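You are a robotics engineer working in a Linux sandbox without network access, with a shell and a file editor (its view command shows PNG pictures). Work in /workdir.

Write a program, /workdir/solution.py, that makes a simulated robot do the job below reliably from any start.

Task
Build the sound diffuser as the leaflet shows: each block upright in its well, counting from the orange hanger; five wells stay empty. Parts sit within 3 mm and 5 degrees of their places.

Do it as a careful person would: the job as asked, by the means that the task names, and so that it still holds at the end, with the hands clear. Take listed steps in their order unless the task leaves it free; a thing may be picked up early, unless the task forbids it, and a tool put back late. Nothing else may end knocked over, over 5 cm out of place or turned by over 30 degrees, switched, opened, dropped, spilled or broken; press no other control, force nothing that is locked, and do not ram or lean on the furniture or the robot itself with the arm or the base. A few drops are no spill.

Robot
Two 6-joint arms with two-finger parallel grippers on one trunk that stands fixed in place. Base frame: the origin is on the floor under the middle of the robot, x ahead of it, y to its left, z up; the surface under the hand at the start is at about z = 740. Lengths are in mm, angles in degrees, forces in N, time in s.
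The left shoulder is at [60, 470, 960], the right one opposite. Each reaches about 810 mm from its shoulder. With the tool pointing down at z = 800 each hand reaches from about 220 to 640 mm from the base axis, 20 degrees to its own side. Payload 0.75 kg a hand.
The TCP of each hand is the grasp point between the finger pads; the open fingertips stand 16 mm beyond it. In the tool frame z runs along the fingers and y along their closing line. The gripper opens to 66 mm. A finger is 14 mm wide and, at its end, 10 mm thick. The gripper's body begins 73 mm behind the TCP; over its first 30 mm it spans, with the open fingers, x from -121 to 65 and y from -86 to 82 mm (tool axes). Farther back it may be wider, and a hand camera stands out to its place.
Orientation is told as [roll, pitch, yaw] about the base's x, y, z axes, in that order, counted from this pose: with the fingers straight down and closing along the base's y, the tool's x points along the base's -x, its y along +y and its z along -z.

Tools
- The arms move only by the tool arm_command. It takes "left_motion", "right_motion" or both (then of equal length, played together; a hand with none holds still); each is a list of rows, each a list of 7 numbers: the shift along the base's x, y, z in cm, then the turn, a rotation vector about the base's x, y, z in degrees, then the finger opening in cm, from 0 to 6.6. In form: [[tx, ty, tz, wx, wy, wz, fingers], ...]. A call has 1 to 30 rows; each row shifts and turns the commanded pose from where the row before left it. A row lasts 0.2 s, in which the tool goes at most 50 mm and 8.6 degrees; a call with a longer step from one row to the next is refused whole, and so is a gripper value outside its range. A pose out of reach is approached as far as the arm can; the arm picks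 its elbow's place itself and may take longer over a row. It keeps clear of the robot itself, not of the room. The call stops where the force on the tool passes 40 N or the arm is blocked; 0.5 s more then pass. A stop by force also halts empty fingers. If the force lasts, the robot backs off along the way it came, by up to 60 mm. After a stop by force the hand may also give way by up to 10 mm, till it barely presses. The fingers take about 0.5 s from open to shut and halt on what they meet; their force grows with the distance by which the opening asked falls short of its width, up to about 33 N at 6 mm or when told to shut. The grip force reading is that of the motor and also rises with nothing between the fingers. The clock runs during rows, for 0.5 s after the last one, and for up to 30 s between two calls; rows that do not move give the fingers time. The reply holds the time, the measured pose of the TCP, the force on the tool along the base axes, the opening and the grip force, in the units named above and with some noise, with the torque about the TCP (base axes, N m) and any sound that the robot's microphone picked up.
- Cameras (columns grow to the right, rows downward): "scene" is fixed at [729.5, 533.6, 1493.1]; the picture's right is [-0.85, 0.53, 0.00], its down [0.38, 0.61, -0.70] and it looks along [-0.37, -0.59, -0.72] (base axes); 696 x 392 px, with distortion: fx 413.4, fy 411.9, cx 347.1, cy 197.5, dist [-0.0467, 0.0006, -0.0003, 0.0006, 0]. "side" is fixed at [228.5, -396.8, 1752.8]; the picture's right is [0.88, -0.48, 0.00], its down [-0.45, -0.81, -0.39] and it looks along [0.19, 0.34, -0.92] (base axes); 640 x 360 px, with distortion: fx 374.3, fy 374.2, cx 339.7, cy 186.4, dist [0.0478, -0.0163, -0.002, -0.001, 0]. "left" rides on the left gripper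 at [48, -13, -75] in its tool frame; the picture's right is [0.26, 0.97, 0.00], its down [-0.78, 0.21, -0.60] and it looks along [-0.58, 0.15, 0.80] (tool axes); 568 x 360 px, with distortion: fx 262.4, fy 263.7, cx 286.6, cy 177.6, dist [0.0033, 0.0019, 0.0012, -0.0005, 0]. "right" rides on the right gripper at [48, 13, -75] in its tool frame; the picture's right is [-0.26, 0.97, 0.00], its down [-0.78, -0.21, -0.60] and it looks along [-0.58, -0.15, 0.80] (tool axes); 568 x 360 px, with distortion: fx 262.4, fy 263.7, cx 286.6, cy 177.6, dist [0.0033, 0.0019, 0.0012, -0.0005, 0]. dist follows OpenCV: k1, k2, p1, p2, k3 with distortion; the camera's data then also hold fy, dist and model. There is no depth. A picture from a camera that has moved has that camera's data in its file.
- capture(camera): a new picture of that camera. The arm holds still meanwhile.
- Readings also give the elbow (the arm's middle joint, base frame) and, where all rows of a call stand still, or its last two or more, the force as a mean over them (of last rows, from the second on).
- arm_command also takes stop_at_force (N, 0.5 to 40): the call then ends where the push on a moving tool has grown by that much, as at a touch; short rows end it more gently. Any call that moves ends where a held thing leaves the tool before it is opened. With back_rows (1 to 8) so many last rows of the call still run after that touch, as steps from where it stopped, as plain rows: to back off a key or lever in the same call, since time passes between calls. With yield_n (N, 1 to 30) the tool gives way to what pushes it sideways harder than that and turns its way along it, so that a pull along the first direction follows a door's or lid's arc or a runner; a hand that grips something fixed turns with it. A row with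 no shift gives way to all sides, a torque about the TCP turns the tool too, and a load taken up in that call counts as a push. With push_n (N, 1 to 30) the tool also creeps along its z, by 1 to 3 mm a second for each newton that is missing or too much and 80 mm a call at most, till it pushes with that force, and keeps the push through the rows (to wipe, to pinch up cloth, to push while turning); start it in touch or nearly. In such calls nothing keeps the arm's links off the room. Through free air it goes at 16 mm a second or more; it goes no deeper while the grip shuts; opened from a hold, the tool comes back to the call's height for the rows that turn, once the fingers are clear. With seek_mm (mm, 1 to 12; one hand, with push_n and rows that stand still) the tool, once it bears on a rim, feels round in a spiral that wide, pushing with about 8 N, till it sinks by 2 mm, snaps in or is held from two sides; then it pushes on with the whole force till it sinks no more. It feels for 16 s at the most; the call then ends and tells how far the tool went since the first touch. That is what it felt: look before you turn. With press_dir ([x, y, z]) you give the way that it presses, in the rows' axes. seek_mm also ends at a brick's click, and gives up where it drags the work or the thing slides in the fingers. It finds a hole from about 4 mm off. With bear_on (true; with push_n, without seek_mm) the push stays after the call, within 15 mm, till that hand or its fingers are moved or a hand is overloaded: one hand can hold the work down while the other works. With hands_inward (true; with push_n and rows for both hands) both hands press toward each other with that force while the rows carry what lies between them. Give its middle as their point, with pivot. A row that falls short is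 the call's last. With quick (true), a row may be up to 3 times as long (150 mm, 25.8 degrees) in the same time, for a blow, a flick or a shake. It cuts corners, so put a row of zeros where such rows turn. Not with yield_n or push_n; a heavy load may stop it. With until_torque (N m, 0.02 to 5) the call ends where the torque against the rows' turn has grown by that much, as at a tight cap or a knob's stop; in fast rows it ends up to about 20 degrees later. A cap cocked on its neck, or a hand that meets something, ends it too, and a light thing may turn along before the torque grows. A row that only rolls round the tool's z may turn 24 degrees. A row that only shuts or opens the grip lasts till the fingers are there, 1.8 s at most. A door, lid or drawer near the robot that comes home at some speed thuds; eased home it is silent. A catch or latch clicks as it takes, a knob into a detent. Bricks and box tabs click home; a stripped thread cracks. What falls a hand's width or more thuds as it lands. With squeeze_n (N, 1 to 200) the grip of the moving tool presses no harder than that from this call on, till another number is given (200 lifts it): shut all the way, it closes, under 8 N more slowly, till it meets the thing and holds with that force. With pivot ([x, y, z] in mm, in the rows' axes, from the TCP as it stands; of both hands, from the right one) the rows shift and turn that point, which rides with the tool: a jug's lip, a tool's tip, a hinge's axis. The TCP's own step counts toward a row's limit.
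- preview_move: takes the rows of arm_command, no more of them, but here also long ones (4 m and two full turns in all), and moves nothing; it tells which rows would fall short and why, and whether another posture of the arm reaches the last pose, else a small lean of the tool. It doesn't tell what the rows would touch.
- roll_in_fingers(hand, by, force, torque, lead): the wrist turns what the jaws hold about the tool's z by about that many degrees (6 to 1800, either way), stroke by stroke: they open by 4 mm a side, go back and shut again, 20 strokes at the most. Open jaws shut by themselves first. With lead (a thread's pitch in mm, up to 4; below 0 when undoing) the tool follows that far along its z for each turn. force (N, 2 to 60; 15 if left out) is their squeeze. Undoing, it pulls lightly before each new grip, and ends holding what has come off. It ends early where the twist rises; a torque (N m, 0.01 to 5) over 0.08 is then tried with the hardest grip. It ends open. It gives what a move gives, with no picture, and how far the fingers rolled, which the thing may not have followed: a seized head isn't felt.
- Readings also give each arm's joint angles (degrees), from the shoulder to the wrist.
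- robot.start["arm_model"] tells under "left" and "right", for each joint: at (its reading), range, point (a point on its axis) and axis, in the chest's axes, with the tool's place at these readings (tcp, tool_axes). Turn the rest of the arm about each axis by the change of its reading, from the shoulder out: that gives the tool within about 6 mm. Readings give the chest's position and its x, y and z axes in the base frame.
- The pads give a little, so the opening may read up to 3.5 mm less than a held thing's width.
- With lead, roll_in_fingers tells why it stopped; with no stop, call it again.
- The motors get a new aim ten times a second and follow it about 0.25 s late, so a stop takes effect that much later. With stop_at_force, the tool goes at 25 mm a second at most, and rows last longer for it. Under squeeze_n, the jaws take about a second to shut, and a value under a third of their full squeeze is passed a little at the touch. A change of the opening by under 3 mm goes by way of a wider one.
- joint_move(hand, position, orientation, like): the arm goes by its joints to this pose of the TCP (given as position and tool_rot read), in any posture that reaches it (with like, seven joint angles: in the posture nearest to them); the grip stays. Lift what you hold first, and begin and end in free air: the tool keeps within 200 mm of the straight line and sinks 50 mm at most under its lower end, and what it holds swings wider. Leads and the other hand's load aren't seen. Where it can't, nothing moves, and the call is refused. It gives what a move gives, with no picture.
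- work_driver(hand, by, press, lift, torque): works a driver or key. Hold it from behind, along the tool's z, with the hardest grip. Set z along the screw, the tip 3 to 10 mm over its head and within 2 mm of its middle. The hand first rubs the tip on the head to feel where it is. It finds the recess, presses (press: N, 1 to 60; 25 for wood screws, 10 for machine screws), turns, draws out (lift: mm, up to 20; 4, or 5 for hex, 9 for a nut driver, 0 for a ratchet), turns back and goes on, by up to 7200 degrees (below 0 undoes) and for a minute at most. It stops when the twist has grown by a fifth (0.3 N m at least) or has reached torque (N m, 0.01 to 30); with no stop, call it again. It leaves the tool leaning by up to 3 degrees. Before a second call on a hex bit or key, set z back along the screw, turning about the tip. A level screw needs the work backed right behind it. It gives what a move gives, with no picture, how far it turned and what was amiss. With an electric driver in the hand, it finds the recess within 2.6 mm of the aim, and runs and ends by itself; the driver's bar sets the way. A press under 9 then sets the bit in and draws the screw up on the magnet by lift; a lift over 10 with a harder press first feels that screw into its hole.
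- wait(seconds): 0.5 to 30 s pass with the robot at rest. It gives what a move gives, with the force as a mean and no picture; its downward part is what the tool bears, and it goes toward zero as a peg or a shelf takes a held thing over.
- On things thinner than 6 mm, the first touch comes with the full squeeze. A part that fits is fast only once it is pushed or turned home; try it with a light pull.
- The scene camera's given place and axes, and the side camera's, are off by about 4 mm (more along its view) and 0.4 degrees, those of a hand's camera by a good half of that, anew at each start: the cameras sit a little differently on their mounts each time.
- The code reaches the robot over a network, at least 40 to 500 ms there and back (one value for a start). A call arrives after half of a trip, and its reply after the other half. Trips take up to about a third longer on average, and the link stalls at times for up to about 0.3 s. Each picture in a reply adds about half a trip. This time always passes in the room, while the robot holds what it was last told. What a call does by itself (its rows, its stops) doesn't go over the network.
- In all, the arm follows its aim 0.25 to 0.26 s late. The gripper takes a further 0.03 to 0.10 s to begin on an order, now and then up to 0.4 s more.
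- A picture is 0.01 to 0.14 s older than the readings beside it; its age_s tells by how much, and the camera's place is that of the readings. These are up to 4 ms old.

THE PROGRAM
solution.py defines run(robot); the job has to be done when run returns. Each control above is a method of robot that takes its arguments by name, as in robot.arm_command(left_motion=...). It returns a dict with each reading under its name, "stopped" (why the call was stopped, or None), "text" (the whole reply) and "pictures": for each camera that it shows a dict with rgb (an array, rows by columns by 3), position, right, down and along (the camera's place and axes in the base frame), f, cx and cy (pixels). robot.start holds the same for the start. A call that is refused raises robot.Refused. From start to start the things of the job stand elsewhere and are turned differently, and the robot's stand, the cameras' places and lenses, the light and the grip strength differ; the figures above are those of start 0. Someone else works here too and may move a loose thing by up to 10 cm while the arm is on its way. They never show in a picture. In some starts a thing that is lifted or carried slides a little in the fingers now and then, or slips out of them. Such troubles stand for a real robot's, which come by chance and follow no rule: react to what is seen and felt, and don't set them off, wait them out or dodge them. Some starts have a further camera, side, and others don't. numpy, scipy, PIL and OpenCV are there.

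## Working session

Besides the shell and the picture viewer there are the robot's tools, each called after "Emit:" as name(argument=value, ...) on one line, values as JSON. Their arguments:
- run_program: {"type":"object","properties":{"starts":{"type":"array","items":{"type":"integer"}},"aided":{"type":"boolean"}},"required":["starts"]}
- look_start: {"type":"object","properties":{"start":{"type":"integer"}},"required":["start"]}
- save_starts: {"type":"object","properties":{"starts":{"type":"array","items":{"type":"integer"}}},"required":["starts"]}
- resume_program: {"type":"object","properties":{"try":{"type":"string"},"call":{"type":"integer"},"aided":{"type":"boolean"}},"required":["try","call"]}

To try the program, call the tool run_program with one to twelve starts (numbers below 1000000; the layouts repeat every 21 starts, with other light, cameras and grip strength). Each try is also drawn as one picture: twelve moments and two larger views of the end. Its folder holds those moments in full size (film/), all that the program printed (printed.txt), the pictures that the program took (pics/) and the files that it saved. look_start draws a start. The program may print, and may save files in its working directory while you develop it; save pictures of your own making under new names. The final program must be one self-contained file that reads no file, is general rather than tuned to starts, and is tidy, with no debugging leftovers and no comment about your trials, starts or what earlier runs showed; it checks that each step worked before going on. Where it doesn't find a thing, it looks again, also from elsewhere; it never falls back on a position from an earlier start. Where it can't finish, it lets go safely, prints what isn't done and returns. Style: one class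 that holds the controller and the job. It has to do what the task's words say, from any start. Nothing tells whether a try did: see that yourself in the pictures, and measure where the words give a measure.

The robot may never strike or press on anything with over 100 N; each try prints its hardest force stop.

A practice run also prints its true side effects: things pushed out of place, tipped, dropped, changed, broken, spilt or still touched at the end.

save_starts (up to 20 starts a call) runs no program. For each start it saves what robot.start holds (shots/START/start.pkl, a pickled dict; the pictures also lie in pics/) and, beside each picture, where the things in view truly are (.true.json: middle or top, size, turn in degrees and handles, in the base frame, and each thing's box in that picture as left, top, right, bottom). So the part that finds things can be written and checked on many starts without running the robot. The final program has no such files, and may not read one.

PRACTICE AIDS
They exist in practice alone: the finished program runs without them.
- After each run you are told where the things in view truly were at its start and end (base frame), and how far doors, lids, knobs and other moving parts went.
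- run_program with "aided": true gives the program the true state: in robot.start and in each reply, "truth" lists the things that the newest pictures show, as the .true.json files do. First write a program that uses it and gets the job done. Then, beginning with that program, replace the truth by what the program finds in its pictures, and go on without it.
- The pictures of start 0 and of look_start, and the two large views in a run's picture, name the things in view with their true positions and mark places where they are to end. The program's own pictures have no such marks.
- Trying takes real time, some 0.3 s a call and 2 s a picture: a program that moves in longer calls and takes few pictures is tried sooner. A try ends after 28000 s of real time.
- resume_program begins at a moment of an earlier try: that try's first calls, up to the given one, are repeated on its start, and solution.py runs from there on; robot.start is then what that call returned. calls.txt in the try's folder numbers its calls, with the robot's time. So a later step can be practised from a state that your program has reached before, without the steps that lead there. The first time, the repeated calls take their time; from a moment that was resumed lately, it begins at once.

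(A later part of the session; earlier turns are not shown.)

```bash
cd /workdir/dev; cat src/a_geometry.py src/b_vision.py
```

```text
"""Builds the sound diffuser: twenty blocks go upright into the wells of the frame, as the leaflet shows.

Each arm is calibrated on the frame's lattice with its own camera, so all places are known relative to the frame.
Lengths are in mm and angles in degrees; poses are 4 x 4 matrices.
"""
from collections import Counter
from functools import partial
from itertools import product
from types import SimpleNamespace as Record

import cv2
import numpy as np
from scipy.ndimage import gaussian_filter1d
from scipy.optimize import least_squares
from scipy.spatial.transform import Rotation

# The job: colours in the leaflet's order, and its plan from above, the hanger's row first.
HEIGHT = {'yellow': 30.0, 'red': 55.0, 'blue': 80.0, 'black': 105.0}
PLAN = (('blue', None, 'red', 'black', 'yellow'),
        ('yellow', 'black', 'blue', None, 'red'),
        ('black', 'red', None, 'yellow', 'blue'),
        (None, 'blue', 'yellow', 'red', 'black'),
        ('red', 'yellow', 'black', 'blue', None))
WELLS = {colour: [(row, line.index(colour)) for row, line in enumerate(PLAN)] for colour in HEIGHT}
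WIDTH, ROUNDING, SHRINK = 38.0, 2.0, 0.2
PITCH, WALL, DEPTH = 42.2, 3.0, 11.0
TABLE, RIM = 740.0, 769.0

# Every body is a box known by its colour: the blocks, the frame, its hanger, and the robot's stand with room round it.
SIZE = {'white': (214, 214, 29), 'orange': (24, 42, 29), 'grey': (600, 1200, 160),
        **{colour: (WIDTH, WIDTH, height) for colour, height in HEIGHT.items()}}
FRAME_PARTS = {'white': (0, 0, -14.5), 'orange': (119, 0, -14.5)}
STAND = (-100, 0, 775)

# Hands and their loads travel above this height.
FLOOR = 880.0

# A block enters its well lowest corner first: how it leans, how far back from the well's corner it starts, how deep it dips,
# and how far it is twisted to and fro as it goes in.
LEAN, SET_BACK, DIP, TWIST = 6.0, 2.2, 2.3, 2.2

# How often the job is taken up again, how often it is gone through to the end, and how many moves it may take each time.
ROUNDS, PASSES, MOVES = 20, 4, 60

# The map of the table.
CELL = 4.0
GRID = np.stack(np.meshgrid(np.arange(200, 1000, CELL), np.arange(-700, 700, CELL), [TABLE], indexing='ij'), -1)[:, :, 0]

# The robot.
SIDE = {'left': -1, 'right': 1}
UPPER_ARM, FOREARM, HAND = np.array([60.0, 0.0, 300.0]), 300.0, 199.7
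REACH = 603.5
OPEN, AJAR, SHUT = 66.0, 54.0, 28.0
DOWN = np.diag([-1.0, 1.0, -1.0])
FINGER = np.array([(x, y, z) for z, xs, ys in ((16, (-5, 5), (0, 5)), (-35, (-18, 19), (0, 24)), (-55, (-20, 28), (0, 27)))
                   for x in xs for y in ys], float)
# For keeping clear: sections through a finger (z, x from, x to, thickness), and boxes round the rail, two cameras and the wrist.
FINGER_SECTIONS = ((16, -7, 7, 10), (0, -10, 10, 14), (-17, -14, 15, 19), (-35, -19, 20, 24), (-73, -24, 32, 28))
HAND_BOXES = (((-27, 27), (-88, 88), (-106, -71)), ((25, 66), (-29, 29), (-106, -71)),
              ((-124, -25), (-30, 30), (-160, -88)), ((-40, 40), (-48, 48), (-240, -100)))
# Spread of an arm's errors: joint offsets, bending per N m, place and lean of its foot, camera place and turn on its mount.
ERROR_SPREAD = np.r_[[4.0] * 6, [0.6] * 4, [12.0] * 3, [0.6] * 2, 2.0, 2.0, 5.0, [0.25] * 3]

# How far each soft joint's order must lead it: per N m of gravity, and against friction.
SAG = np.array([0, -0.21, -0.25, -0.75, -0.35, 0])
FRICTION = np.array([0.3, 0.7, 0.42, 0.13, 0.1, 0.32])

# Postures for looking at the frame: heading toward the other arm's side, tilt and height of the TCP.
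CALIBRATION = ((45, 0, 1010), (45, -18, 990), (0, 0, 960), (-30, 10, 930), (0, 30, 915), (20, -10, 910), (45, 35, 950),
               (45, 15, 905), (90, 30, 915), (90, 0, 960), (120, 0, 920), (70, -10, 905))

# Looks over the table: ahead of the frame, toward the arm's own side, heading toward the other side, tilt.
SURVEY = ((-150, 50, 15, 5), (-130, 130, 80, -5), (-150, 280, 0, 0), (-110, 330, -55, 0), (40, 300, -45, 0), (170, 330, 0, 0),
          (20, 250, 40, -10), (180, 130, 20, 5))

# Looks at the frame past a held block: heading, tilt and how far to the side of the picture the frame lies.
GLANCES = ((-10, 0, 0.62), (20, 0, 0.62), (90, 0, -0.62), (-35, 5, 0.62), (60, -10, -0.62))

# Looks down between the blocks in the frame: ahead of its middle, toward the arm's own side, heading and tilt.
INSPECTION = ((0, 0, 45, 0), (0, 0, 100, -10), (-42, -42, 150, -15), (42, 42, 150, -15))

# Grips that the planner weighs. A block that well tilted fingers grip askew turns square as they close,
# which brings far ones within reach.
TILTS = np.r_[-50:-20:10, -20:45:5, 45:63:2.5, 65, 70]
SKEWS = (0, -10, 10, -20, 20, -28, 28)

# What it charges for setting a block down on the way, moving another one aside, a degree of skew, a way in that has failed,
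# and pushing a block in place of lifting it.
RELAY_COST, BLOCKER_COST, SKEW_COST, SNAG_COST, SWEEP_COST = 2.0, 2.6, 0.07, 1.5, 15.0

# Doubt about a block's pose along and about its own axes.
STANDING = (8, 8, 0.5, 0.01, 0.01, 15)
FALLEN = (8, 8, 8, 10, 10, 10)
GRIPPED = (4, 2, 2, 0.2, 0.3, 0.5)
HELD = (2, 0.3, 2, 0.2, 1.8, 0.3)
SEATED = (1.5, 1.5, 5, 3, 3, 2)

# The turns that leave a block as it is.
SYMMETRIES = np.array([[[cos, -sin * flip, 0, 0], [sin, cos * flip, 0, 0], [0, 0, flip, 0], [0, 0, 0, 1]]
                       for flip in (1, -1) for cos, sin in ((1, 0), (0, 1), (-1, 0), (0, -1))], float)

MAT, OTHER, HIDDEN = 0, 5, 6
LABEL = {colour: index + 1 for index, colour in enumerate(HEIGHT)}


# ---------------------------------------------------------------------------------------------------- geometry

def spin(axis, angle):
    """Rotation matrices about a coordinate axis."""
    angle = np.radians(angle)
    i, j = (axis + 1) % 3, (axis + 2) % 3
    rot = np.zeros(np.shape(angle) + (3, 3))
    rot[..., axis, axis] = 1
    rot[..., i, i] = rot[..., j, j] = np.cos(angle)
    rot[..., j, i] = np.sin(angle)
    rot[..., i, j] = -np.sin(angle)
    return rot


def pose(place=(0, 0, 0), rot=np.eye(3)):
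    out = np.zeros(np.broadcast_shapes(np.shape(place)[:-1], rot.shape[:-2]) + (4, 4))
    out[..., :3, :3], out[..., :3, 3], out[..., 3, 3] = rot, place, 1
    return out


def twist_pose(twist):
    """Pose from a shift and a rotation vector."""
    twist = np.asarray(twist, float)
    return pose(twist[..., :3], Rotation.from_rotvec(np.radians(twist[..., 3:])).as_matrix())


def pose_twist(frame):
    return np.concatenate([frame[..., :3, 3], np.degrees(Rotation.from_matrix(frame[..., :3, :3]).as_rotvec())], -1)


def inv(frame):
    rot = np.swapaxes(frame[..., :3, :3], -1, -2)
    return pose(-(rot @ frame[..., :3, 3:])[..., 0], rot)


def carry(frame, points):
    return np.asarray(points, float) @ np.swapaxes(frame[..., :3, :3], -1, -2) + frame[..., None, :3, 3]


def raised(frame, height):
    return pose(np.multiply.outer(height, (0, 0, 1))) @ frame


def tool_rot(yaw, tilt):
    """Fingers closing on a level line and leaning by tilt toward the heading yaw."""
    return spin(2, yaw) @ spin(1, -np.asarray(tilt, float)) @ DOWN


def between(start, end, share):
    """Poses on the straight way from start to end."""
    turn = Rotation.from_matrix(end[:3, :3] @ start[:3, :3].T).as_rotvec()
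    return pose(start[:3, 3] + share[:, None] * (end[:3, 3] - start[:3, 3]),
                Rotation.from_rotvec(share[:, None] * turn).as_matrix() @ start[:3, :3])


def eased(count):
    return (1 - np.cos(np.pi * np.arange(1, count + 1) / count)) / 2


def grasp(colour, tilt):
    """Pose of the tool in an upright block's frame, gripping its top above the next lower colour."""
    depth = 15.0 if colour == 'yellow' else 20.0
    cos, sin = np.cos(np.radians(tilt)), np.sin(np.radians(tilt))
    back = 7 * sin + np.clip(0.6 * (np.asarray(tilt) - 30), 0, 9)
    return pose(np.stack([-back, 0 * back, HEIGHT[colour] / 2 - depth + 16 * cos + 6 * abs(sin)], -1), tool_rot(0, tilt))


def lying_grasps(colour):
    """Poses of the tool for gripping a block anywhere as it lies with its x downward, and how unsafe each is."""
    places = np.linspace(-1, 1, 5) * (HEIGHT[colour] / 2 - 9)
    tilt, along, depth = np.array(list(product(range(20, 161, 10), places, (6, 11, 18, 28)))).T
    holds = pose(np.c_[depth - WIDTH / 2, 0 * depth, along], tool_rot(0, tilt)) @ pose((0, 0, -16))
    return holds, 9 * np.exp(-depth / 6) + abs(holds[:, 2, 3]) / 60


def heading(frame):
    return np.degrees(np.arctan2(frame[..., 1, 0], frame[..., 0, 0]))


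def box_corners(half):
    return np.array(list(product((-1, 1), repeat=3))) * half


def half_size(colour):
    return np.array(SIZE[colour]) / 2


def corners_of(block):
    return carry(block.pose, box_corners(half_size(block.colour)))


def in_well(well, colour, quarter=0, corner=(0, 0), back=0.0, depth=DEPTH, lean=0.0):
    """Pose of a block on the frame, leaning over one lower corner that lies back from its place and depth under the rim."""
    toward = np.r_[corner, 0]
    tip = np.r_[(2 - np.array(well)) * PITCH + np.multiply(corner, WIDTH / 2 - back), -depth]
    return (twist_pose(np.r_[tip, -lean * toward[1], lean * toward[0], 0])
            @ pose((0, 0, HEIGHT[colour] / 2) - toward * WIDTH / 2, spin(2, 90 * np.asarray(quarter))))


def hand_parts(opening):
    """The corners of convex bodies that enclose the hand, in the tool's frame."""
    rings = [[(x, opening / 2 + y, z) for x in xs for y in (0, thick)] for z, *xs, thick in FINGER_SECTIONS]
    finger = np.array([lower + upper for lower, upper in zip(rings, rings[1:])])
    return np.concatenate([finger, finger * [1, -1, 1], [list(product(*box)) for box in HAND_BOXES]])


def box_gaps(tools, parts, boxes, halves):
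    """Gap between the hand at each of its poses and each box, at least."""
    local = inv(boxes) @ tools[:, None]
    gaps = np.full(local.shape[:2], 99.0)
    near = np.linalg.norm(local[..., :3, 3] - 80 * local[..., :3, 2], axis=-1) < 190 + np.linalg.norm(halves, axis=1)
    local, half = local[near], halves[near.nonzero()[1], None]
    points = carry(local, parts.swapaxes(0, 1).reshape(-1, 3)).reshape(len(local), 8, len(parts), 3)
    centre, extent = inv(local)[:, None, :3, 3], half @ abs(local[:, :3, :3])
    gaps[near] = np.max([points.min(1) - half, -half - points.max(1),
                         parts.min(1) - centre - extent, centre - extent - parts.max(1)], axis=(0, 3)).min(1)
    return gaps


# -------------------------------------------------------------------------------------------------- kinematics

def links(q):
    """Joint axes and joint places relative to the shoulder, and the tool's rotation."""
    waist = spin(2, q[..., 0])
    upper = waist @ spin(1, q[..., 1])
    fore = upper @ spin(1, q[..., 2])
    rolled = fore @ spin(2, q[..., 3])
    tool = rolled @ spin(1, q[..., 4]) @ spin(2, q[..., 5])
    elbow = upper @ UPPER_ARM
    wrist = elbow + fore[..., 2] * FOREARM
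    axes = np.stack([waist[..., 2], waist[..., 1], waist[..., 1], fore[..., 2], rolled[..., 1], tool[..., 2]], -2)
    return axes, np.stack([0 * elbow, 0 * elbow, elbow, wrist, wrist, wrist], -2), tool


def forward(shoulder, q):
    _, places, tool = links(q)
    return pose(shoulder + places[..., 5, :] + tool[..., 2] * HAND, tool)


def arm_angles(wrist):
    """Waist, shoulder and elbow angles for a place of the wrist relative to the shoulder, elbow up."""
    upper, kink = np.linalg.norm(UPPER_ARM), np.arctan2(UPPER_ARM[0], UPPER_ARM[2])
    bend = np.arccos(np.clip(((wrist ** 2).sum(-1) - upper ** 2 - FOREARM ** 2) / (2 * upper * FOREARM), -1, 1))
    lean = np.arctan2(np.hypot(wrist[..., 0], wrist[..., 1]), wrist[..., 2])
    lean = lean - np.arctan2(FOREARM * np.sin(bend), upper + FOREARM * np.cos(bend))
    return np.degrees(np.stack([np.arctan2(wrist[..., 1], wrist[..., 0]), lean - kink, bend + kink], -1))


def backward(shoulder, tool):
    q = arm_angles(tool[..., :3, 3] - tool[..., :3, 2] * HAND - shoulder)
    rest = np.swapaxes(spin(2, q[..., 0]) @ spin(1, q[..., 1] + q[..., 2]), -1, -2) @ tool[..., :3, :3]
    wrist = [np.arctan2(rest[..., 1, 2], rest[..., 0, 2]), np.arccos(np.clip(rest[..., 2, 2], -1, 1)),
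             np.arctan2(rest[..., 2, 1], -rest[..., 2, 0])]
    return np.concatenate([q, np.degrees(np.stack(wrist, -1))], -1)


def gravity(q, load=0.0):
    """Torque (N m) that the arm's weight and a load (kg) put on each joint."""
    axes, places, tool = links(q)
    elbow, wrist = places[..., 2, :], places[..., 3, :]
    masses = ((0.8, elbow / 2, 2), (0.75, 0.4 * elbow + 0.6 * wrist, 3), (0.9, wrist + tool @ [-15.0, 0, 90], 6),
              (np.asarray(load)[..., None], wrist + tool[..., 2] * HAND, 6))
    return sum(mass * (np.cross(centre[..., None, :] - places, [0, 0, -9.81e-3]) * axes).sum(-1) * (np.arange(6) < count)
               for mass, centre, count in masses)


def joint_errors(errors, q, load):
    return errors[:6] + np.r_[0, errors[6:10], 0] * gravity(q + errors[:6], load)


def foot(shoulder, errors):
    return twist_pose(np.r_[shoulder + errors[10:13], errors[13:15], 0])


def correction(shoulder, errors, q, load):
    """What takes a pose as the motors read it to the true one."""
    return foot(shoulder, errors) @ forward(0, q + joint_errors(errors, q, load)) @ inv(forward(shoulder, q))


def jacobian(shoulder, q, frame):
    """Twist of a frame that rides on the tool, in its own axes, for one degree of each joint."""
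    axes, places, _ = links(q)
    rot = frame[:3, :3]
    return np.r_[(np.radians(np.cross(axes, frame[:3, 3] - shoulder - places)) @ rot).T, (axes @ rot).T]


# ------------------------------------------------------------------------------------------------------ vision

def camera_pose(picture):
    u, _, vt = np.linalg.svd(np.array([picture['right'], picture['down'], picture['along']], float).T)
    return pose(picture['position'], u @ vt)


def undistorted(picture):
    lens = np.array([[picture['f'], 0, picture['cx']], [0, picture.get('fy', picture['f']), picture['cy']], [0, 0, 1]])
    rgb = np.ascontiguousarray(picture['rgb'])
    maps = cv2.initUndistortRectifyMap(lens, np.array(picture.get('dist', [0] * 5), float), None, lens,
                                       rgb.shape[1::-1], cv2.CV_32FC1)
    return cv2.remap(rgb, *maps, cv2.INTER_CUBIC, borderMode=cv2.BORDER_REPLICATE), lens


def to_pixels(view, local):
    return local[..., :2] / np.maximum(local[..., 2:], 1.0) * np.diag(view.lens)[:2] + view.lens[:2, 2]


def project(view, points):
    return to_pixels(view, (points - view.pose[:3, 3]) @ view.pose[:3, :3])


def sample(image, pixels, outside=None):
    """Interpolated values of an image; with outside, the nearest values and that one beyond the border."""
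    flat = np.clip(pixels, -1e4, 1e4).reshape(-1, 2).astype(np.float32)
    padded = np.r_[flat, np.zeros((1024 - len(flat) % 1024, 2), np.float32)].reshape(-1, 1024, 2)
    if outside is None:
        values = cv2.remap(image, padded, None, cv2.INTER_LINEAR, borderMode=cv2.BORDER_REPLICATE)
    else:
        values = cv2.remap(image, padded, None, cv2.INTER_NEAREST, borderValue=outside)
< truncated lines 323-395 >
...xis, 0) * [[1], [a], [b]]
        centre = (first + second) * (half - SHRINK - ROUNDING)
        shown = [(eye - centre) @ face > ROUNDING for face in (first, second)]
        if any(shown):
            bulge = first + second if all(shown) else np.cross(tangent, eye - centre)
            bulge = bulge / np.linalg.norm(bulge) * np.sign(bulge @ (first + second))
            along = np.linspace(3 - half[axis], half[axis] - 3, int(half[axis] / 1.5))[:, None]
            common = np.r_[tangent, first - second if all(shown) else bulge, not all(shown)]
            parts.append(np.c_[centre + ROUNDING * bulge + along * tangent, np.tile(common, (len(along), 1))])
    table = np.concatenate(parts)
    return table[:, :3], table[:, 3:6], table[:, 6:9], table[:, 9] > 0


def edge_sites(view, frame, edges, others):
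    """Where a body's edges should be in a picture, leaving out those that are hidden."""
    points, tangents, ways, outline = edges(carry(inv(frame), [view.pose[:3, 3]])[0])
    world = carry(frame, points)
    pixels = project(view, world)
    tangent = project(view, carry(frame, points + 0.5 * tangents)) - pixels
    normal = tangent[:, ::-1] * [-1, 1] / (np.linalg.norm(tangent, axis=1, keepdims=True) + 1e-9)
    normal *= np.sign(((project(view, carry(frame, points + 0.5 * ways)) - pixels) * normal).sum(1, keepdims=True))
    keep = ((world - view.pose[:3, 3]) @ view.pose[:3, 2] > 15) & (sample(view.labels, pixels, HIDDEN) != HIDDEN)
    keep[keep] = ~hidden_by(view.pose[:3, 3], world[keep], others)
    return points[keep], pixels[keep], normal[keep], outline[keep]


def edge_offsets(image, pixels, normal, reach):
    """Offset and strength of the strongest edge across each site: a fall in a grey image, any step in a coloured one."""
    steps = np.arange(-reach - 1, reach + 1.01, 0.5)
    grid = (pixels[:, None, None] + normal[:, None, None] * steps[:, None, None]
            + (normal[:, ::-1] * [-1, 1])[:, None, None] * np.arange(-2, 3)[:, None])
    slope = -2 * gaussian_filter1d(sample(image, grid).mean(2), 1.2, axis=1, order=1, mode='nearest')
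    if slope.ndim == 3:
        slope = np.linalg.norm(slope, axis=2)
    best, rows = slope[:, 2:-2].argmax(1) + 2, np.arange(len(slope))
    before, peak, after = slope[rows, best - 1], slope[rows, best], slope[rows, best + 1]
    offset = steps[best] + 0.5 * np.clip(0.5 * (before - after) / np.minimum(before - 2 * peak + after, -1e-6), -1, 1)
    return offset, peak * ((peak >= before) & (peak >= after))


def align(frame, spread, edges, views, stages, others):
    """Fits a body's pose to its edges in the views.

    spread is the doubt about frame along and about its own axes. Each stage is (one image per view, reach in pixels,
    strength of a clear edge). Bright things look a little larger than they are, so that is fitted as well.
    """
    prior, back, swell = np.diag(1 / np.r_[spread, 0.5] ** 2), inv(frame), 0.0
    fit = Record(pose=frame, cov=np.diag(np.square(spread)), shown=0, matched=0)
    for images, reach, clear in stages:
        sites, fit.shown, fit.matched = [], 0, 0
        for view, image in zip(views, images):
            points, pixels, normal, outline = edge_sites(view, fit.pose, edges, others)
            use = outline | (image.ndim == 3)
            if use.any():
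                offset, strength = edge_offsets(image, pixels[use], normal[use], reach)
                sites.append((view, points[use], normal[use], (pixels[use] * normal[use]).sum(1) + offset,
                              np.minimum(strength / clear, 1) * (strength > clear / 4), outline[use]))
        if not sites:
            return fit
        weight, outline = (np.concatenate([site[k] for site in sites]) for k in (4, 5))
        for _ in range(4):
            frames = fit.pose @ twist_pose(np.r_[np.zeros((1, 6)), 0.01 * np.eye(6)])
            gaps = np.concatenate([found - (project(view, carry(frames, points)) * normal).sum(-1)
                                   for view, points, normal, found, _, _ in sites], 1)
            gap, slope = gaps[0] - swell * outline, np.c_[(gaps[0] - gaps[1:]).T / 0.01, outline]
            trust = weight / (1 + (4 * gap / reach) ** 2) / 0.6 ** 2
            cov = np.linalg.inv(slope.T @ (slope * trust[:, None]) + prior)
            step = cov @ (slope.T @ (trust * gap) - prior @ np.r_[pose_twist(back @ fit.pose), swell])
            fit.pose, fit.cov, swell = fit.pose @ twist_pose(step[:6]), cov[:6, :6], swell + step[6]
        fit.shown, fit.matched = len(gap), int(((abs(gap) < 0.8) & (weight > 0)).sum())
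    return fit


def frame_from_above(view):
    """Best match of the empty frame in a fixed camera's picture: score and pose."""
    cell, span = 2.0, 75
    xs, ys = np.arange(150, 820, cell), np.arange(-450, 450, cell)
    plan = sample(view.rgb.min(2).astype(np.float32), project(view, np.dstack([*np.meshgrid(xs, ys, indexing='ij'),
                                                                              np.full((len(xs), len(ys)), RIM)])))
    grid = np.dstack(np.meshgrid(*[np.arange(-span, span + 1) * cell] * 2, indexing='ij'))
    best = (-1.0, None)
    for yaw in np.arange(-44, 46, 2.0):
        local = grid @ spin(2, yaw)[:2, :2]
        off_wall = abs(local % PITCH - PITCH / 2).min(2)
        template = (abs(local).max(2) < 2.5 * PITCH + WALL / 2) * (0.6 + np.exp(-off_wall ** 2 / 8))
        _, score, _, (j, i) = cv2.minMaxLoc(cv2.matchTemplate(plan, template.astype(np.float32), cv2.TM_CCOEFF_NORMED))
        if score > best[0]:
            best = (score, pose((xs[i + span], ys[j + span], RIM), spin(2, yaw)))
    return best


def lattice_lines(*places):
    return PITCH * np.array([(place, along)[::order] + (0,) for order, place, along
                             in product((1, -1), places, np.arange(-2.25, 2.5, 0.5))])


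def search_lattice(view, frame, cov, blocks, rng):
    """Rough pose of the frame and the blocks in it in a hand's picture, by a narrowing random search within the doubt cov."""
    grey = cv2.GaussianBlur(view.rgb.min(2).astype(np.float32), (0, 0), 0.7)
    ridges = cv2.morphologyEx(grey, cv2.MORPH_TOPHAT, np.ones((9, 9), np.uint8)) * (view.labels == OTHER)
    ridges = np.minimum(ridges / (np.percentile(ridges[view.labels == OTHER], 85) + 1), 1).astype(np.float32)
    pale = (view.labels == OTHER).astype(np.float32) - (view.labels == MAT)
    cues = [(ridges, lattice_lines(*np.arange(-2.5, 3))), (pale, lattice_lines(-2.3, 2.3)), (-pale, lattice_lines(-2.75, 2.75))]
    cues = [(image, points[~hidden_by(view.pose[:3, 3], carry(frame, points), blocks)]) for image, points in cues]
    for block in blocks:
        top = carry(inv(frame) @ block.pose, box_corners((13, 13, HEIGHT[block.colour] / 2))[1::2])
        cues.append((2 * (view.labels == LABEL[block.colour]).astype(np.float32), top))
    root, eye = np.linalg.cholesky(cov), inv(view.pose)
    best = np.zeros((1, 6))
    for scale, count, keep, blur, share in ((1.2, 4000, 30, 6, 0), (0.3, 100, 30, 3, 1), (0.15, 100, 20, 2, 2),
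                                            (0.08, 100, 10, 1.5, 3), (0.04, 100, 3, 1, 4), (0.015, 100, 1, 1, 4)):
        tries = (best[:, None] + scale * rng.normal(size=(len(best), count, 6))).reshape(-1, 6)
        local = eye @ frame @ twist_pose(tries @ root.T)
        scores = [sample(cv2.GaussianBlur(image, (0, 0), blur), to_pixels(view, carry(local, points))).sum(1) for image, points in cues]
        best = tries[np.argsort(0.5 * (tries ** 2).sum(1) - share * scores[0] - sum(scores[1:]))[:keep]]
    return frame @ twist_pose(best[0] @ root.T)


def fit_lattice(view, frame, spread, others):
    grey = [view.rgb.mean(2, dtype=np.float32)]
    return align(frame, spread, lattice_edges, [view], [(grey, reach, 15) for reach in (4, 2.5, 1.5, 1.5)], others)


def frame_outline_fits(view, frame, blocks):
    """Whether no mat shows within the frame's walls and nothing pale round them, as they would with a lattice a row off."""
    inner, outer = carry(frame, lattice_lines(-2.4, 2.4)), carry(frame, lattice_lines(-3, 3) + [0, 0, TABLE - RIM])
    body = Record(colour='white', pose=frame @ pose(FRAME_PARTS['white']))
    inner, outer = (sample(view.labels, project(view, points[~hidden_by(view.pose[:3, 3], points, hiding)]), HIDDEN)
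                    for points, hiding in ((inner, blocks), (outer, blocks + [body])))
    trace('  outline', (inner == MAT).sum(), (outer == OTHER).sum())  #DBG
    return (inner == MAT).sum() < 3 and (outer == OTHER).sum() < 5


def orangeness(views, points):
    """How clearly most pictures show orange at each group of points."""
    colours = np.array([sample(log_colours(view.rgb), project(view, points)) for view in views])
    return np.median((-np.diff(colours)).min(-1), axis=(0, 2))


def outline_votes(block, views, others):
    """How many points on a block's outline the pictures bear out, and how many they speak against."""
    own, agree, deny = LABEL[block.colour], 0, 0.0
    for view in views:
        _, pixels, normal, outline = edge_sites(view, block.pose, partial(block_edges, half_size(block.colour)), others)
        inner, outer = (sample(view.labels, (pixels + step * normal)[outline], HIDDEN) for step in (-2.5, 2.5))
        agree += ((inner == own) & (outer != own)).sum()
        deny += ((inner == MAT) | (inner == OTHER)).sum() + 0.3 * ((inner != HIDDEN) & ((inner != own) | (outer == own))).sum()
    return agree, deny


def fit_block(block, spread, views, others, reaches=(6, 3)):
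    """Fits a block to its colour's outline within these reaches, then to its edges; sure tells if the pictures bear it out."""
    half, own = half_size(block.colour), LABEL[block.colour]
    masks = [cv2.GaussianBlur((view.labels == own).astype(np.float32), (0, 0), 0.7) for view in views]
    colours = [np.sqrt(view.rgb.astype(np.float32)) for view in views]
    stages = [(masks, reach, 0.25) for reach in reaches] or [(colours, 5, 0.6), (colours, 3, 0.6)]
    fit = align(block.pose, spread, partial(block_edges, half), views, stages + [(colours, 2, 0.6), (colours, 1.5, 0.6)], others)
    labels = []
    for view in views:
        inner = carry(fit.pose, edge_sites(view, fit.pose, partial(block_edges, half), others)[0] * (1 - 3 / half))
        labels += list(sample(view.labels, project(view, inner[~hidden_by(view.pose[:3, 3], inner, others)]), HIDDEN))
    labels = np.array(labels)
    fit.coloured = (labels == own).sum() / max((labels != HIDDEN).sum(), 1)  #DBG
    fit.sure = (labels == own).sum() > 0.55 * (labels != HIDDEN).sum() and fit.matched > max(12, 0.5 * fit.shown)
    return fit


def fit_held(block, spread, view, others, rng):
    """Fits a block between the fingers where it should be and, unless its edges match well there, from other starts too."""
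    ends, best = box_corners(half_size(block.colour) * [0, 0, 1]), None
    for attempt in range(14):
        doubt = np.multiply(spread, [1, 0, 1, 0, 1, 0]) * min(attempt, 2)
        start = Record(colour=block.colour, pose=block.pose @ twist_pose(doubt * rng.normal(size=6)))
        fit = fit_block(start, np.maximum(spread, doubt), [view], others, (12, 6, 3) if attempt % 2 else ())
        fit.slide = np.linalg.norm(carry(fit.pose - block.pose, ends), axis=1).max()
        fit.score = fit.matched / (fit.shown + 3) - 0.015 * fit.slide
        if best is None or fit.score > best.score + 0.04:
            best = fit
        if best.matched > 0.8 * best.shown:
            break
    best.attempt = attempt  #DBG
    best.sure = best.matched > max(15, 0.62 * best.shown)
    return best


def sees(view, point, margin=0):
    local = (point - view.pose[:3, 3]) @ view.pose[:3, :3]
    pixel = to_pixels(view, local)
    return local[2] > 15 and (pixel > -margin).all() and (pixel < np.add(view.labels.shape[::-1], margin)).all()


def worth_of(colour):
    """How much each label speaks for a block of this colour."""
    worth = np.zeros(HIDDEN + 1, np.float32)
    worth[[LABEL[colour], MAT, OTHER]] = 1, -2, -1
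    return worth


def likely_places(views, colour, heights, allowed, count):
    """Places on the map where most pictures show this colour at all these heights."""
    levels = []
    for z in heights:
        labels = np.array([sample(view.labels, project(view, GRID[allowed] + [0, 0, z]), HIDDEN) for view in views])
        levels.append(worth_of(colour)[labels].sum(0) / ((labels != HIDDEN).sum(0) + 1.5))
    score = np.zeros(allowed.shape, np.float32)
    score[allowed] = np.min(levels, 0) + levels[-1]
    score = cv2.blur(score, (7, 7))
    for _ in range(count):
        best = GRID[np.unravel_index(score.argmax(), score.shape)]
        if score.max() < 0.1:
            break
        yield best + [0, 0, np.mean(heights)]
        score[np.linalg.norm(GRID - best, axis=2) < 30] = -1


def nearest_views(views, point):
    return sorted((view for view in views if sees(view, point)), key=lambda view: np.linalg.norm(view.pose[:3, 3] - point))[:10]


def likeness(views, colour, poses):
    """How well the pictures' colours agree with a block at each of these poses."""
    probes = np.array([way for way in product((-1, 0, 1), repeat=3) if any(way[:2])]) * (half_size(colour) - 2)
    points = carry(poses, probes)
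    return sum((worth_of(colour)[sample(view.labels, project(view, points), HIDDEN)].sum(1) for view in views), np.zeros(len(poses)))


def fitted(colour, start, spread, views, others):
    block = Record(colour=colour, pose=start, well=None, spread=spread, stuck=False)
    block.pose = fit_block(block, spread, views, others).pose
    block.votes = outline_votes(block, views, others)
    return block


def find_standing(views, colour, place, others):
    """The upright block that fits the pictures best near a place."""
    centre = np.r_[place[:2], TABLE + HEIGHT[colour] / 2]
    views = nearest_views(views, centre)
    tries = twist_pose([(*(centre + (x, y, 0)), 0, 0, yaw) for x, y, yaw in product(*[np.arange(-8, 9, 2)] * 2, range(0, 90, 10))])
    return fitted(colour, tries[likeness(views, colour, tries).argmax()], STANDING, views, others)


def find_fallen(views, colour, place, others, rng):
    """The block in any pose that fits the pictures best near a place, by a narrowing random search."""
    views = nearest_views(views, place)
    lying = rng.random(3000) < 0.75
    best = pose(place + np.outer(~lying, (0, 0, HEIGHT[colour] - WIDTH)) / 2, spin(2, rng.uniform(0, 180, 3000)) @ spin(1, 90.0 * lying))
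    for scale, count, keep in ((10, 2, 30), (5, 100, 20), (3, 100, 10), (1.5, 100, 3), (0.8, 100, 1)):
        tries = (best[:, None] @ twist_pose(scale * rng.normal(size=(len(best) * count, 6))).reshape(-1, count, 4, 4)).reshape(-1, 4, 4)
        tries = tries[carry(tries, box_corners(half_size(colour)))[..., 2].min(1) > TABLE - 2 - scale]
        best = tries[np.argsort(-likeness(views, colour, tries))[:keep]]
    return fitted(colour, best[0], FALLEN, views, others)
```

```bash
cd /workdir/dev; sed -n 30,110p src/b_vision.py
```

```text
    if outside is None:
        values = cv2.remap(image, padded, None, cv2.INTER_LINEAR, borderMode=cv2.BORDER_REPLICATE)
    else:
        values = cv2.remap(image, padded, None, cv2.INTER_NEAREST, borderValue=outside)
    return values.reshape((-1,) + image.shape[2:])[:len(flat)].reshape(pixels.shape[:-1] + image.shape[2:])


def on_map(layer, points):
    return sample(layer.astype(np.float32), ((points[..., :2] - GRID[0, 0, :2]) / CELL)[..., ::-1])


def disc(radius):
    return cv2.getStructuringElement(cv2.MORPH_ELLIPSE, (2 * int(radius / CELL) + 1,) * 2)


def paint(image, view, points, value):
    """Fills the outline of a convex body."""
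    hull = cv2.convexHull(np.round(np.clip(project(view, points), -2e4, 2e4) * 8).astype(np.int32))
    cv2.fillConvexPoly(image, hull, value, shift=3)


def log_colours(rgb):
    return np.log(cv2.GaussianBlur(rgb.astype(np.float32), (0, 0), 0.8) + 3)


def mat_samples(rgb):
    colours = log_colours(rgb)[::4, ::4].reshape(-1, 3)
    red, green, blue = colours.T
    return colours[(red < green - 0.04) & (blue < green - 0.05) & (green > 3.6) & (green < 5.3)]


def classify(rgb, mat):
    """Labels each pixel by its colour relative to that of the green mat."""
    colours = log_colours(rgb) - mat
    light = colours[..., 1]
    red, blue = colours[..., 0] - light, colours[..., 2] - light
    labels = np.full(light.shape, OTHER, np.uint8)
    labels[(abs(red) < 0.13) & (abs(blue) < 0.15) & (light < np.where(np.hypot(red, blue) < 0.08, 0.7, 0.45))] = MAT
    labels[(light < -0.9) | ((red > 0.13) & (blue > -0.15) & (light < 0.05))] = LABEL['black']
    labels[(blue < -0.33) & (red > 0) & (red < 0.6)] = LABEL['yellow']
    labels[(red > 0.6) & (blue > -0.38)] = LABEL['red']
    labels[(blue > 0.25) & (blue > red + 0.2)] = LABEL['blue']
    return labels


def hidden_by(eye, points, blocks):
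    """Which points lie behind one of the blocks."""
    hidden = np.zeros(len(points), bool)
    for block in blocks:
        back, half = inv(block.pose), half_size(block.colour) + 1.0
        start = carry(back, [eye])
        way = carry(back, points) - start + 1e-9
        near, far = (-np.sign(way) * half - start) / way, (np.sign(way) * half - start) / way
        hidden |= np.maximum(near.max(1), 0) < np.minimum(far.min(1), 1)
    return hidden


def lattice_edges(eye):
    """Points on the edges of the frame's walls that show from eye, their tangents and their ways toward the dark."""
    axis, line, face, cell, along, low = np.array(list(product(
        (0, 1), np.arange(-2.5, 3), (-1, 1), range(-2, 3), np.array([-0.28, 0, 0.28]) * PITCH, (0, 1)))).T
    across, tangent = np.eye(3)[axis.astype(int)], np.eye(3)[1 - axis.astype(int)]
    points = across * (line * PITCH + face * WALL / 2)[:, None] + tangent * (cell * PITCH + along)[:, None]
    points[:, 2] = -DEPTH * low
    rise = (eye - points) * DEPTH / (eye - points)[:, 2:]
    out = (rise * across).sum(1) * face
    sharp = np.linalg.norm(eye - points, axis=1) * np.hypot(out, DEPTH) / DEPTH < 280
    floor_shows = (abs(line + 0.1 * face) < 2.5) & (out > 2.5) & (out < 35) & (abs((rise * tangent).sum(1) + along) < 17)
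    keep = np.where(low, floor_shows, sharp | (out > 0))
    return points[keep], tangent[keep], (across * (face * (1 - 2 * low))[:, None])[keep], np.ones(keep.sum(), bool)


def block_edges(half, eye):
    """Points on a block's rounded edges that show from eye, their tangents, their ways outward, and which are on the outline."""
    parts = []
    for axis, a, b in product(range(3), (-1, 1), (-1, 1)):
        tangent, first, second = np.roll(np.eye(3), -axis, 0) * [[1], [a], [b]]
        centre = (first + second) * (half - SHRINK - ROUNDING)
        shown = [(eye - centre) @ face > ROUNDING for face in (first, second)]
        if any(shown):
            bulge = first + second if all(shown) else np.cross(tangent, eye - centre)
```

```bash
cd /workdir/dev; sed -n 1,260p src/c_class.py
```

```text
# --------------------------------------------------------------------------------------------------- the robot

class DiffuserBuilder:
    """Controls both arms and does the job. A step that goes wrong raises RuntimeError, and build() recovers from it."""

    def __init__(self, robot):
        self.robot = robot
        self.rng = np.random.default_rng(0)
        self.frame = None
        self.blocks = []
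        self.snags = Counter()
        self.mat = None
        self.ground = np.full(GRID.shape[:2], TABLE)
        self.votes = self.room = np.zeros(GRID.shape[:2])
        self.mat_colours = {name: [mat_samples(picture['rgb'])] for name, picture in robot.start['pictures'].items()}
        self.arms = {}
        for name, side in SIDE.items():
            arm = self.arms[name] = Record(
                name=name, side=side, shoulder=np.array([60.0, -470.0 * side, 960.0]), errors=np.zeros(len(ERROR_SPREAD)),
                error_cov=np.diag(ERROR_SPREAD ** 2), sightings=[], held=None, opening=OPEN, command=None, parked=False,
                drag=np.zeros(6), lead=np.array([0, 0.35, 0.55, 0, 0, 0]))
            self.note(arm, robot.start)
            arm.mount = inv(arm.read) @ camera_pose(robot.start['pictures'][name])

    # ------------------------------------------------------------------------------------------------ moving

    def note(self, arm, reply):
        """Keeps an arm's readings."""
        arm.gap = reply[arm.name + '_finger_gap']
        arm.force = np.array(reply[arm.name + '_force'])
        arm.q = np.delete(np.array(reply[arm.name + '_joint angles'], float), 2) * [arm.side, 1, 1, arm.side, 1, arm.side]
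        rot = Rotation.from_euler('xyz', reply[arm.name + '_tool_rot'], degrees=True).as_matrix() @ DOWN
        self.note_pose(arm, pose(reply[arm.name + '_position'], rot))

    def note_pose(self, arm, read):
        """Keeps the tool's pose as it is read, and sharpens the joint angles with it."""
        steps = jacobian(arm.shoulder, arm.q, read)
        arm.q = arm.q + np.linalg.solve(steps.T @ steps + np.eye(6), steps.T @ pose_twist(inv(forward(arm.shoulder, arm.q)) @ read))
        arm.read = read
        if arm.held is not None:
            arm.held.pose = self.tool(arm) @ arm.grip

    @staticmethod
    def load(arm):
        return 0.0 if arm.held is None else 0.6e-6 * WIDTH ** 2 * HEIGHT[arm.held.colour]

    def tool(self, arm):
        """The tool's true pose."""
        return correction(arm.shoulder, arm.errors, arm.q, self.load(arm)) @ arm.read

    def joints_for(self, arm, tool):
        """The readings at which the tool truly has these poses, drawn in toward the shoulder where they are out of reach."""
        tool = inv(foot(arm.shoulder, arm.errors)) @ tool
        wrist = tool[..., :3, 3] - tool[..., :3, 2] * HAND
        share = np.sqrt((REACH ** 2 - wrist[..., 2:] ** 2) / (wrist[..., :2] ** 2).sum(-1, keepdims=True))
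        tool[..., :2, 3] -= np.maximum(1 - share, 0) * wrist[..., :2]
        true = backward(0, tool)
        return true - joint_errors(arm.errors, true - arm.errors[:6], self.load(arm))

    @staticmethod
    def strain(arm, tool):
        """How awkward these poses are for the arm; infinite where it cannot take them."""
        tool = inv(foot(arm.shoulder, arm.errors)) @ tool
        wrist = tool[..., :3, 3] - tool[..., :3, 2] * HAND
        q, stretch = backward(0, tool) - arm.errors[:6], np.linalg.norm(wrist, axis=-1)
        able = ((stretch < REACH - 2) & (np.hypot(wrist[..., 0], wrist[..., 1]) > 170)
                & (q > [-100, -60, 10, -100, 20, -160]).all(-1) & (q < [100, 69.5, 150, 100, 118, 160]).all(-1))
        strain = 0.6 * np.maximum((stretch - 540) / 60, 0) ** 4 + 0.5 * np.maximum((abs(q[..., 5]) - 80) / 60, 0) ** 2
        return np.where(able, strain, np.inf)

    def orders_for(self, arm, q):
        """The joint orders that hold the soft joints at q against gravity and friction."""
        return q + SAG * gravity(q, self.load(arm)) + FRICTION * arm.drag + arm.lead

    def send(self, arm, commands):
        """Plays commanded poses, one a row, splitting steps that are too long."""
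        rows, last = [], arm.command
        for command in commands:
            turn = pose_twist(command @ inv(last))[3:]
            shift = command[:3, 3] - last[:3, 3]
            count = int(max(np.linalg.norm(shift) / 48, np.linalg.norm(turn) / 8.3)) + 1
            rows += [np.r_[shift / 10 / count, turn / count, arm.opening / 10].round(8).tolist()] * count
            last = command
        arm.parked = False
        for first in range(0, len(rows), 30):
            reply = self.robot.arm_command(**{arm.name + '_motion': rows[first:first + 30]})
            self.note(arm, reply)
            servo(self, arm, rows[first:first + 30], last, reply)  #DBG
            if reply['stopped'] or 'out of reach' in reply['text']:
                arm.command = arm.read
                raise RuntimeError(f"the {arm.name} arm fell short: {reply['stopped'] or 'out of reach'}")
        arm.command = last

    def follow(self, arm, start, path, learn):
        """Moves through joint readings, leading each joint by its friction, and learns from where it ends."""
        orders, before = [], start
        for q in path:
            moving = (abs(q - before) > 0.002) & (abs(path[-1] - start) + abs(path[-1] - before) > 0.1)
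            arm.drag = np.where(moving, np.sign(q - before), arm.drag)
            orders.append(self.orders_for(arm, q))
            before = q
        self.send(arm, forward(arm.shoulder, np.array(orders)))
        arm.lead = arm.lead + learn * np.clip(path[-1] - arm.q, -0.6, 0.6)

    def glide(self, arm, *tools, step=10.0, learn=0.3):
        """Goes straight through true poses, by about step mm a row."""
        way = self.tool(arm)[None]
        for tool in tools:
            twist = pose_twist(inv(way[-1]) @ tool)
            count = int(max(np.linalg.norm(twist[:3]) / step, np.linalg.norm(twist[3:]) / 2)) + 3
            way = np.r_[way, between(way[-1], tool, eased(count))]
        path = self.joints_for(arm, way)
        self.follow(arm, path[0], path[1:], learn)

    def shift(self, arm, *steps):
        """Plain shifts of the commanded pose, the finest moves there are as long as no heavy joint turns back."""
        commands = [arm.command]
        for step in steps:
            commands += list(pose(np.outer(eased(int(np.linalg.norm(step) / 2.5) + 2), step)) @ commands[-1])
        self.send(arm, commands[1:])

    def wriggle(self, arm, step, sway):
        """Shifts the held block by step, and level by sway with the wrist alone, twisting it so that it does not stick."""
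        wrist = arm.command[:3, 3] - arm.command[:3, 2] * HAND
        base = arm.command[:3, 3] - self.tool(arm)[:3, 3] + arm.held.pose[:3] @ [0, 0, -HEIGHT[arm.held.colour] / 2, 1]
        swing = np.r_[step, np.degrees([-sway[1], sway[0], 0]) / (base - wrist)[2]]
        swung = pose(wrist) @ twist_pose(np.outer(np.minimum(np.arange(1, 9) / 6, 1), swing)) @ pose(-wrist)
        self.send(arm, swung @ pose(base, spin(2, TWIST * np.tile([1, 0, -1, 0], 2))) @ pose(-base) @ arm.command)

    def settle(self, arm, tool, point, within, step=10.0, tries=5):
        """Goes straight to a pose and corrects it until a point of the tool's frame is at its place; tells if it is."""
        for attempt in range(tries):
            self.glide(arm, tool, step=step, learn=0.5 if attempt else 0.3)
            now = self.tool(arm)
            miss = (carry(now, [point]) - carry(tool, [point]))[0]
            trace('   settle', miss, pose_twist(now @ inv(tool))[3:], 'F', arm.force)  #DBG
            if np.hypot(*miss[:2]) < within and abs(miss[2]) < 1.5 * within and np.linalg.norm(pose_twist(inv(now) @ tool)[3:]) < within:
                return True
            if miss[2] > 4 and arm.force[2] > 9:
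                break
        return False

    def set_fingers(self, arm, opening):
        arm.opening = opening
        self.send(arm, [arm.command] * 4)

    def jump(self, arm, q):
        """Goes by the joints to q, which makes the commanded pose known."""
        arm.drag = np.zeros(6)
        command = forward(arm.shoulder, self.orders_for(arm, q))
        turn = Rotation.from_matrix(command[:3, :3] @ DOWN).as_euler('xyz', degrees=True)
        like = np.insert(q * [arm.side, 1, 1, arm.side, 1, arm.side], 2, 0)
        self.note(arm, self.robot.joint_move(hand=arm.name, position=command[:3, 3].tolist(),
                                             orientation=turn.tolist(), like=like.tolist()))
        arm.command = command

    def headroom(self, arm, tools):
        """How far the hand and its load are above the travelling height at these poses."""
        points = hand_parts(OPEN).reshape(-1, 3)
        if arm.held is not None:
            points = np.r_[points, carry(arm.grip, box_corners(half_size(arm.held.colour)))]
        points = carry(tools, points)
        return (points[..., 2] - np.maximum(on_map(self.ground, points) + 15, FLOOR)).min(-1)

    def above(self, arm, tool):
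        return raised(tool, max(0.0, -self.headroom(arm, tool)))

    def travel(self, arm, tool):
        """Rises to the travelling height and swings to a pose there, with the other arm out of the way."""
        for other in self.arms.values():
            if other is not arm and not other.parked:
                self.park(other)
        self.swing(arm, tool)

    def swing(self, arm, tool):
        if self.headroom(arm, self.tool(arm)) < -8:
            self.glide(arm, self.above(arm, self.tool(arm)), step=18)
        ends = np.array([arm.q, self.joints_for(arm, tool)])
        wrists = links(ends)[1][:, 3]
        ends = np.c_[ends[:, 0], np.hypot(wrists[:, 0], wrists[:, 1]), wrists[:, 2], ends[:, 3:]]
        count = int((abs(ends[1] - ends[0]) / [3.2, 32, 32, 5.5, 5.5, 5.5]).max() * 1.3) + 3
        way = ends[0] + eased(count)[:, None] * (ends[1] - ends[0])
        for _ in range(3):
            way[:-1, 1] = np.minimum(way[:-1, 1], np.sqrt(REACH ** 2 - way[:-1, 2] ** 2))
            wrists = np.c_[way[:, 1] * np.cos(np.radians(way[:, 0])), way[:, 1] * np.sin(np.radians(way[:, 0])), way[:, 2]]
            path = np.c_[arm_angles(wrists), way[:, 3:]]
            tools = correction(arm.shoulder, arm.errors, path, 0.0) @ forward(arm.shoulder, path)
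            way[:-1, 2] -= np.minimum(self.headroom(arm, tools)[:-1], 0)
        self.follow(arm, arm.q, path, 0.3)

    def park(self, arm, outward=0.0):
        target = pose((300, -(440 + outward) * arm.side, 1050), tool_rot(0, 0))
        if arm.command is not None:
            self.swing(arm, target)
        self.jump(arm, self.joints_for(arm, target))
        arm.parked = True

    def arms_in_turn(self):
        """Both arms, first the one that is at work."""
        return sorted(self.arms.values(), key=lambda arm: arm.parked)

    # ------------------------------------------------------------------------------------------------ looking

    def picture(self, name):
        """A new labelled picture, with the best known pose of its camera."""
        picture = self.robot.capture(camera=name)['pictures'][name]
        rgb, lens = undistorted(picture)
        view = Record(name=name, rgb=rgb, lens=lens, read=camera_pose(picture), pose=camera_pose(picture))
        if len(self.mat_colours[name]) < 8:
            self.mat_colours[name].append(mat_samples(rgb))
        view.labels = classify(rgb, np.median(np.concatenate(self.mat_colours[name]), 0))
        if name in self.arms:
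            arm = self.arms[name]
            self.note_pose(arm, view.read @ inv(arm.mount))
            view.q, view.load = arm.q, self.load(arm)
            view.pose = self.camera(arm, arm.errors, view)
            view.tool = view.pose @ inv(self.mount(arm))
            mask = np.zeros(rgb.shape[:2], np.uint8)
            for side in (-1, 1):
                paint(mask, view, carry(view.tool, (FINGER + [0, arm.gap / 2, 0]) * [1, side, 1]), 1)
            margin = 9 if len(arm.sightings) > 5 else 25
            view.labels[cv2.dilate(mask, np.ones((margin, margin), np.uint8)) > 0] = HIDDEN
        view.labels[:3] = view.labels[-3:] = view.labels[:, :3] = view.labels[:, -3:] = HIDDEN
        keep(self, view)  #DBG
        return view

    @staticmethod
    def mount(arm):
        return arm.mount @ twist_pose(arm.errors[15:])

    @staticmethod
    def camera(arm, errors, view):
        return correction(arm.shoulder, errors, view.q, view.load) @ view.read @ twist_pose(errors[15:])

    def look_at(self, arm, target, yaw, tilt, height, across=0.0):
        """A picture with the target above the fingertips, from the given height of the TCP or as near as the arm gets."""
        tool = self.above(arm, pose((*arm.shoulder[:2], height), tool_rot(yaw, tilt)))
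        eye = tool @ self.mount(arm)
        sight = eye[:3, :3] @ [0, -0.3, 1] + across * tool[:3, 1]
        tool[:2, 3] += target[:2] - eye[:2, 3] - sight[:2] * (target[2] - eye[2, 3]) / sight[2]
        home = arm.shoulder[:2] + [260, 120 * arm.side] + tool[:2, 2] * HAND
        for _ in range(40):
            if np.isfinite(self.strain(arm, tool)) and self.headroom(arm, tool) > -1:
                self.travel(arm, tool)
                return self.picture(arm.name)
            tool[:2, 3] += 0.04 * (home - tool[:2, 3])
        return None

    def sight_frame(self, arm, view):
        """Finds the lattice in a hand's picture and refines the arm's errors with it; tells if it did."""
        nudges = arm.errors + 0.01 * np.eye(len(arm.errors))
        slope = np.array([pose_twist(inv(self.frame) @ self.camera(arm, errors, view) @ inv(view.pose) @ self.frame)
                          for errors in nudges]).T / 0.01
        steps = jacobian(arm.shoulder, view.q, self.frame)
        noise = 0.03 ** 2 * steps @ steps.T + np.diag([0.1] * 3 + [0.02] * 3) ** 2
        doubt = slope @ arm.error_cov @ slope.T + noise
        for attempt in range(4):
            start, spread = self.frame, [2.0] * 3 + [0.7] * 3
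```

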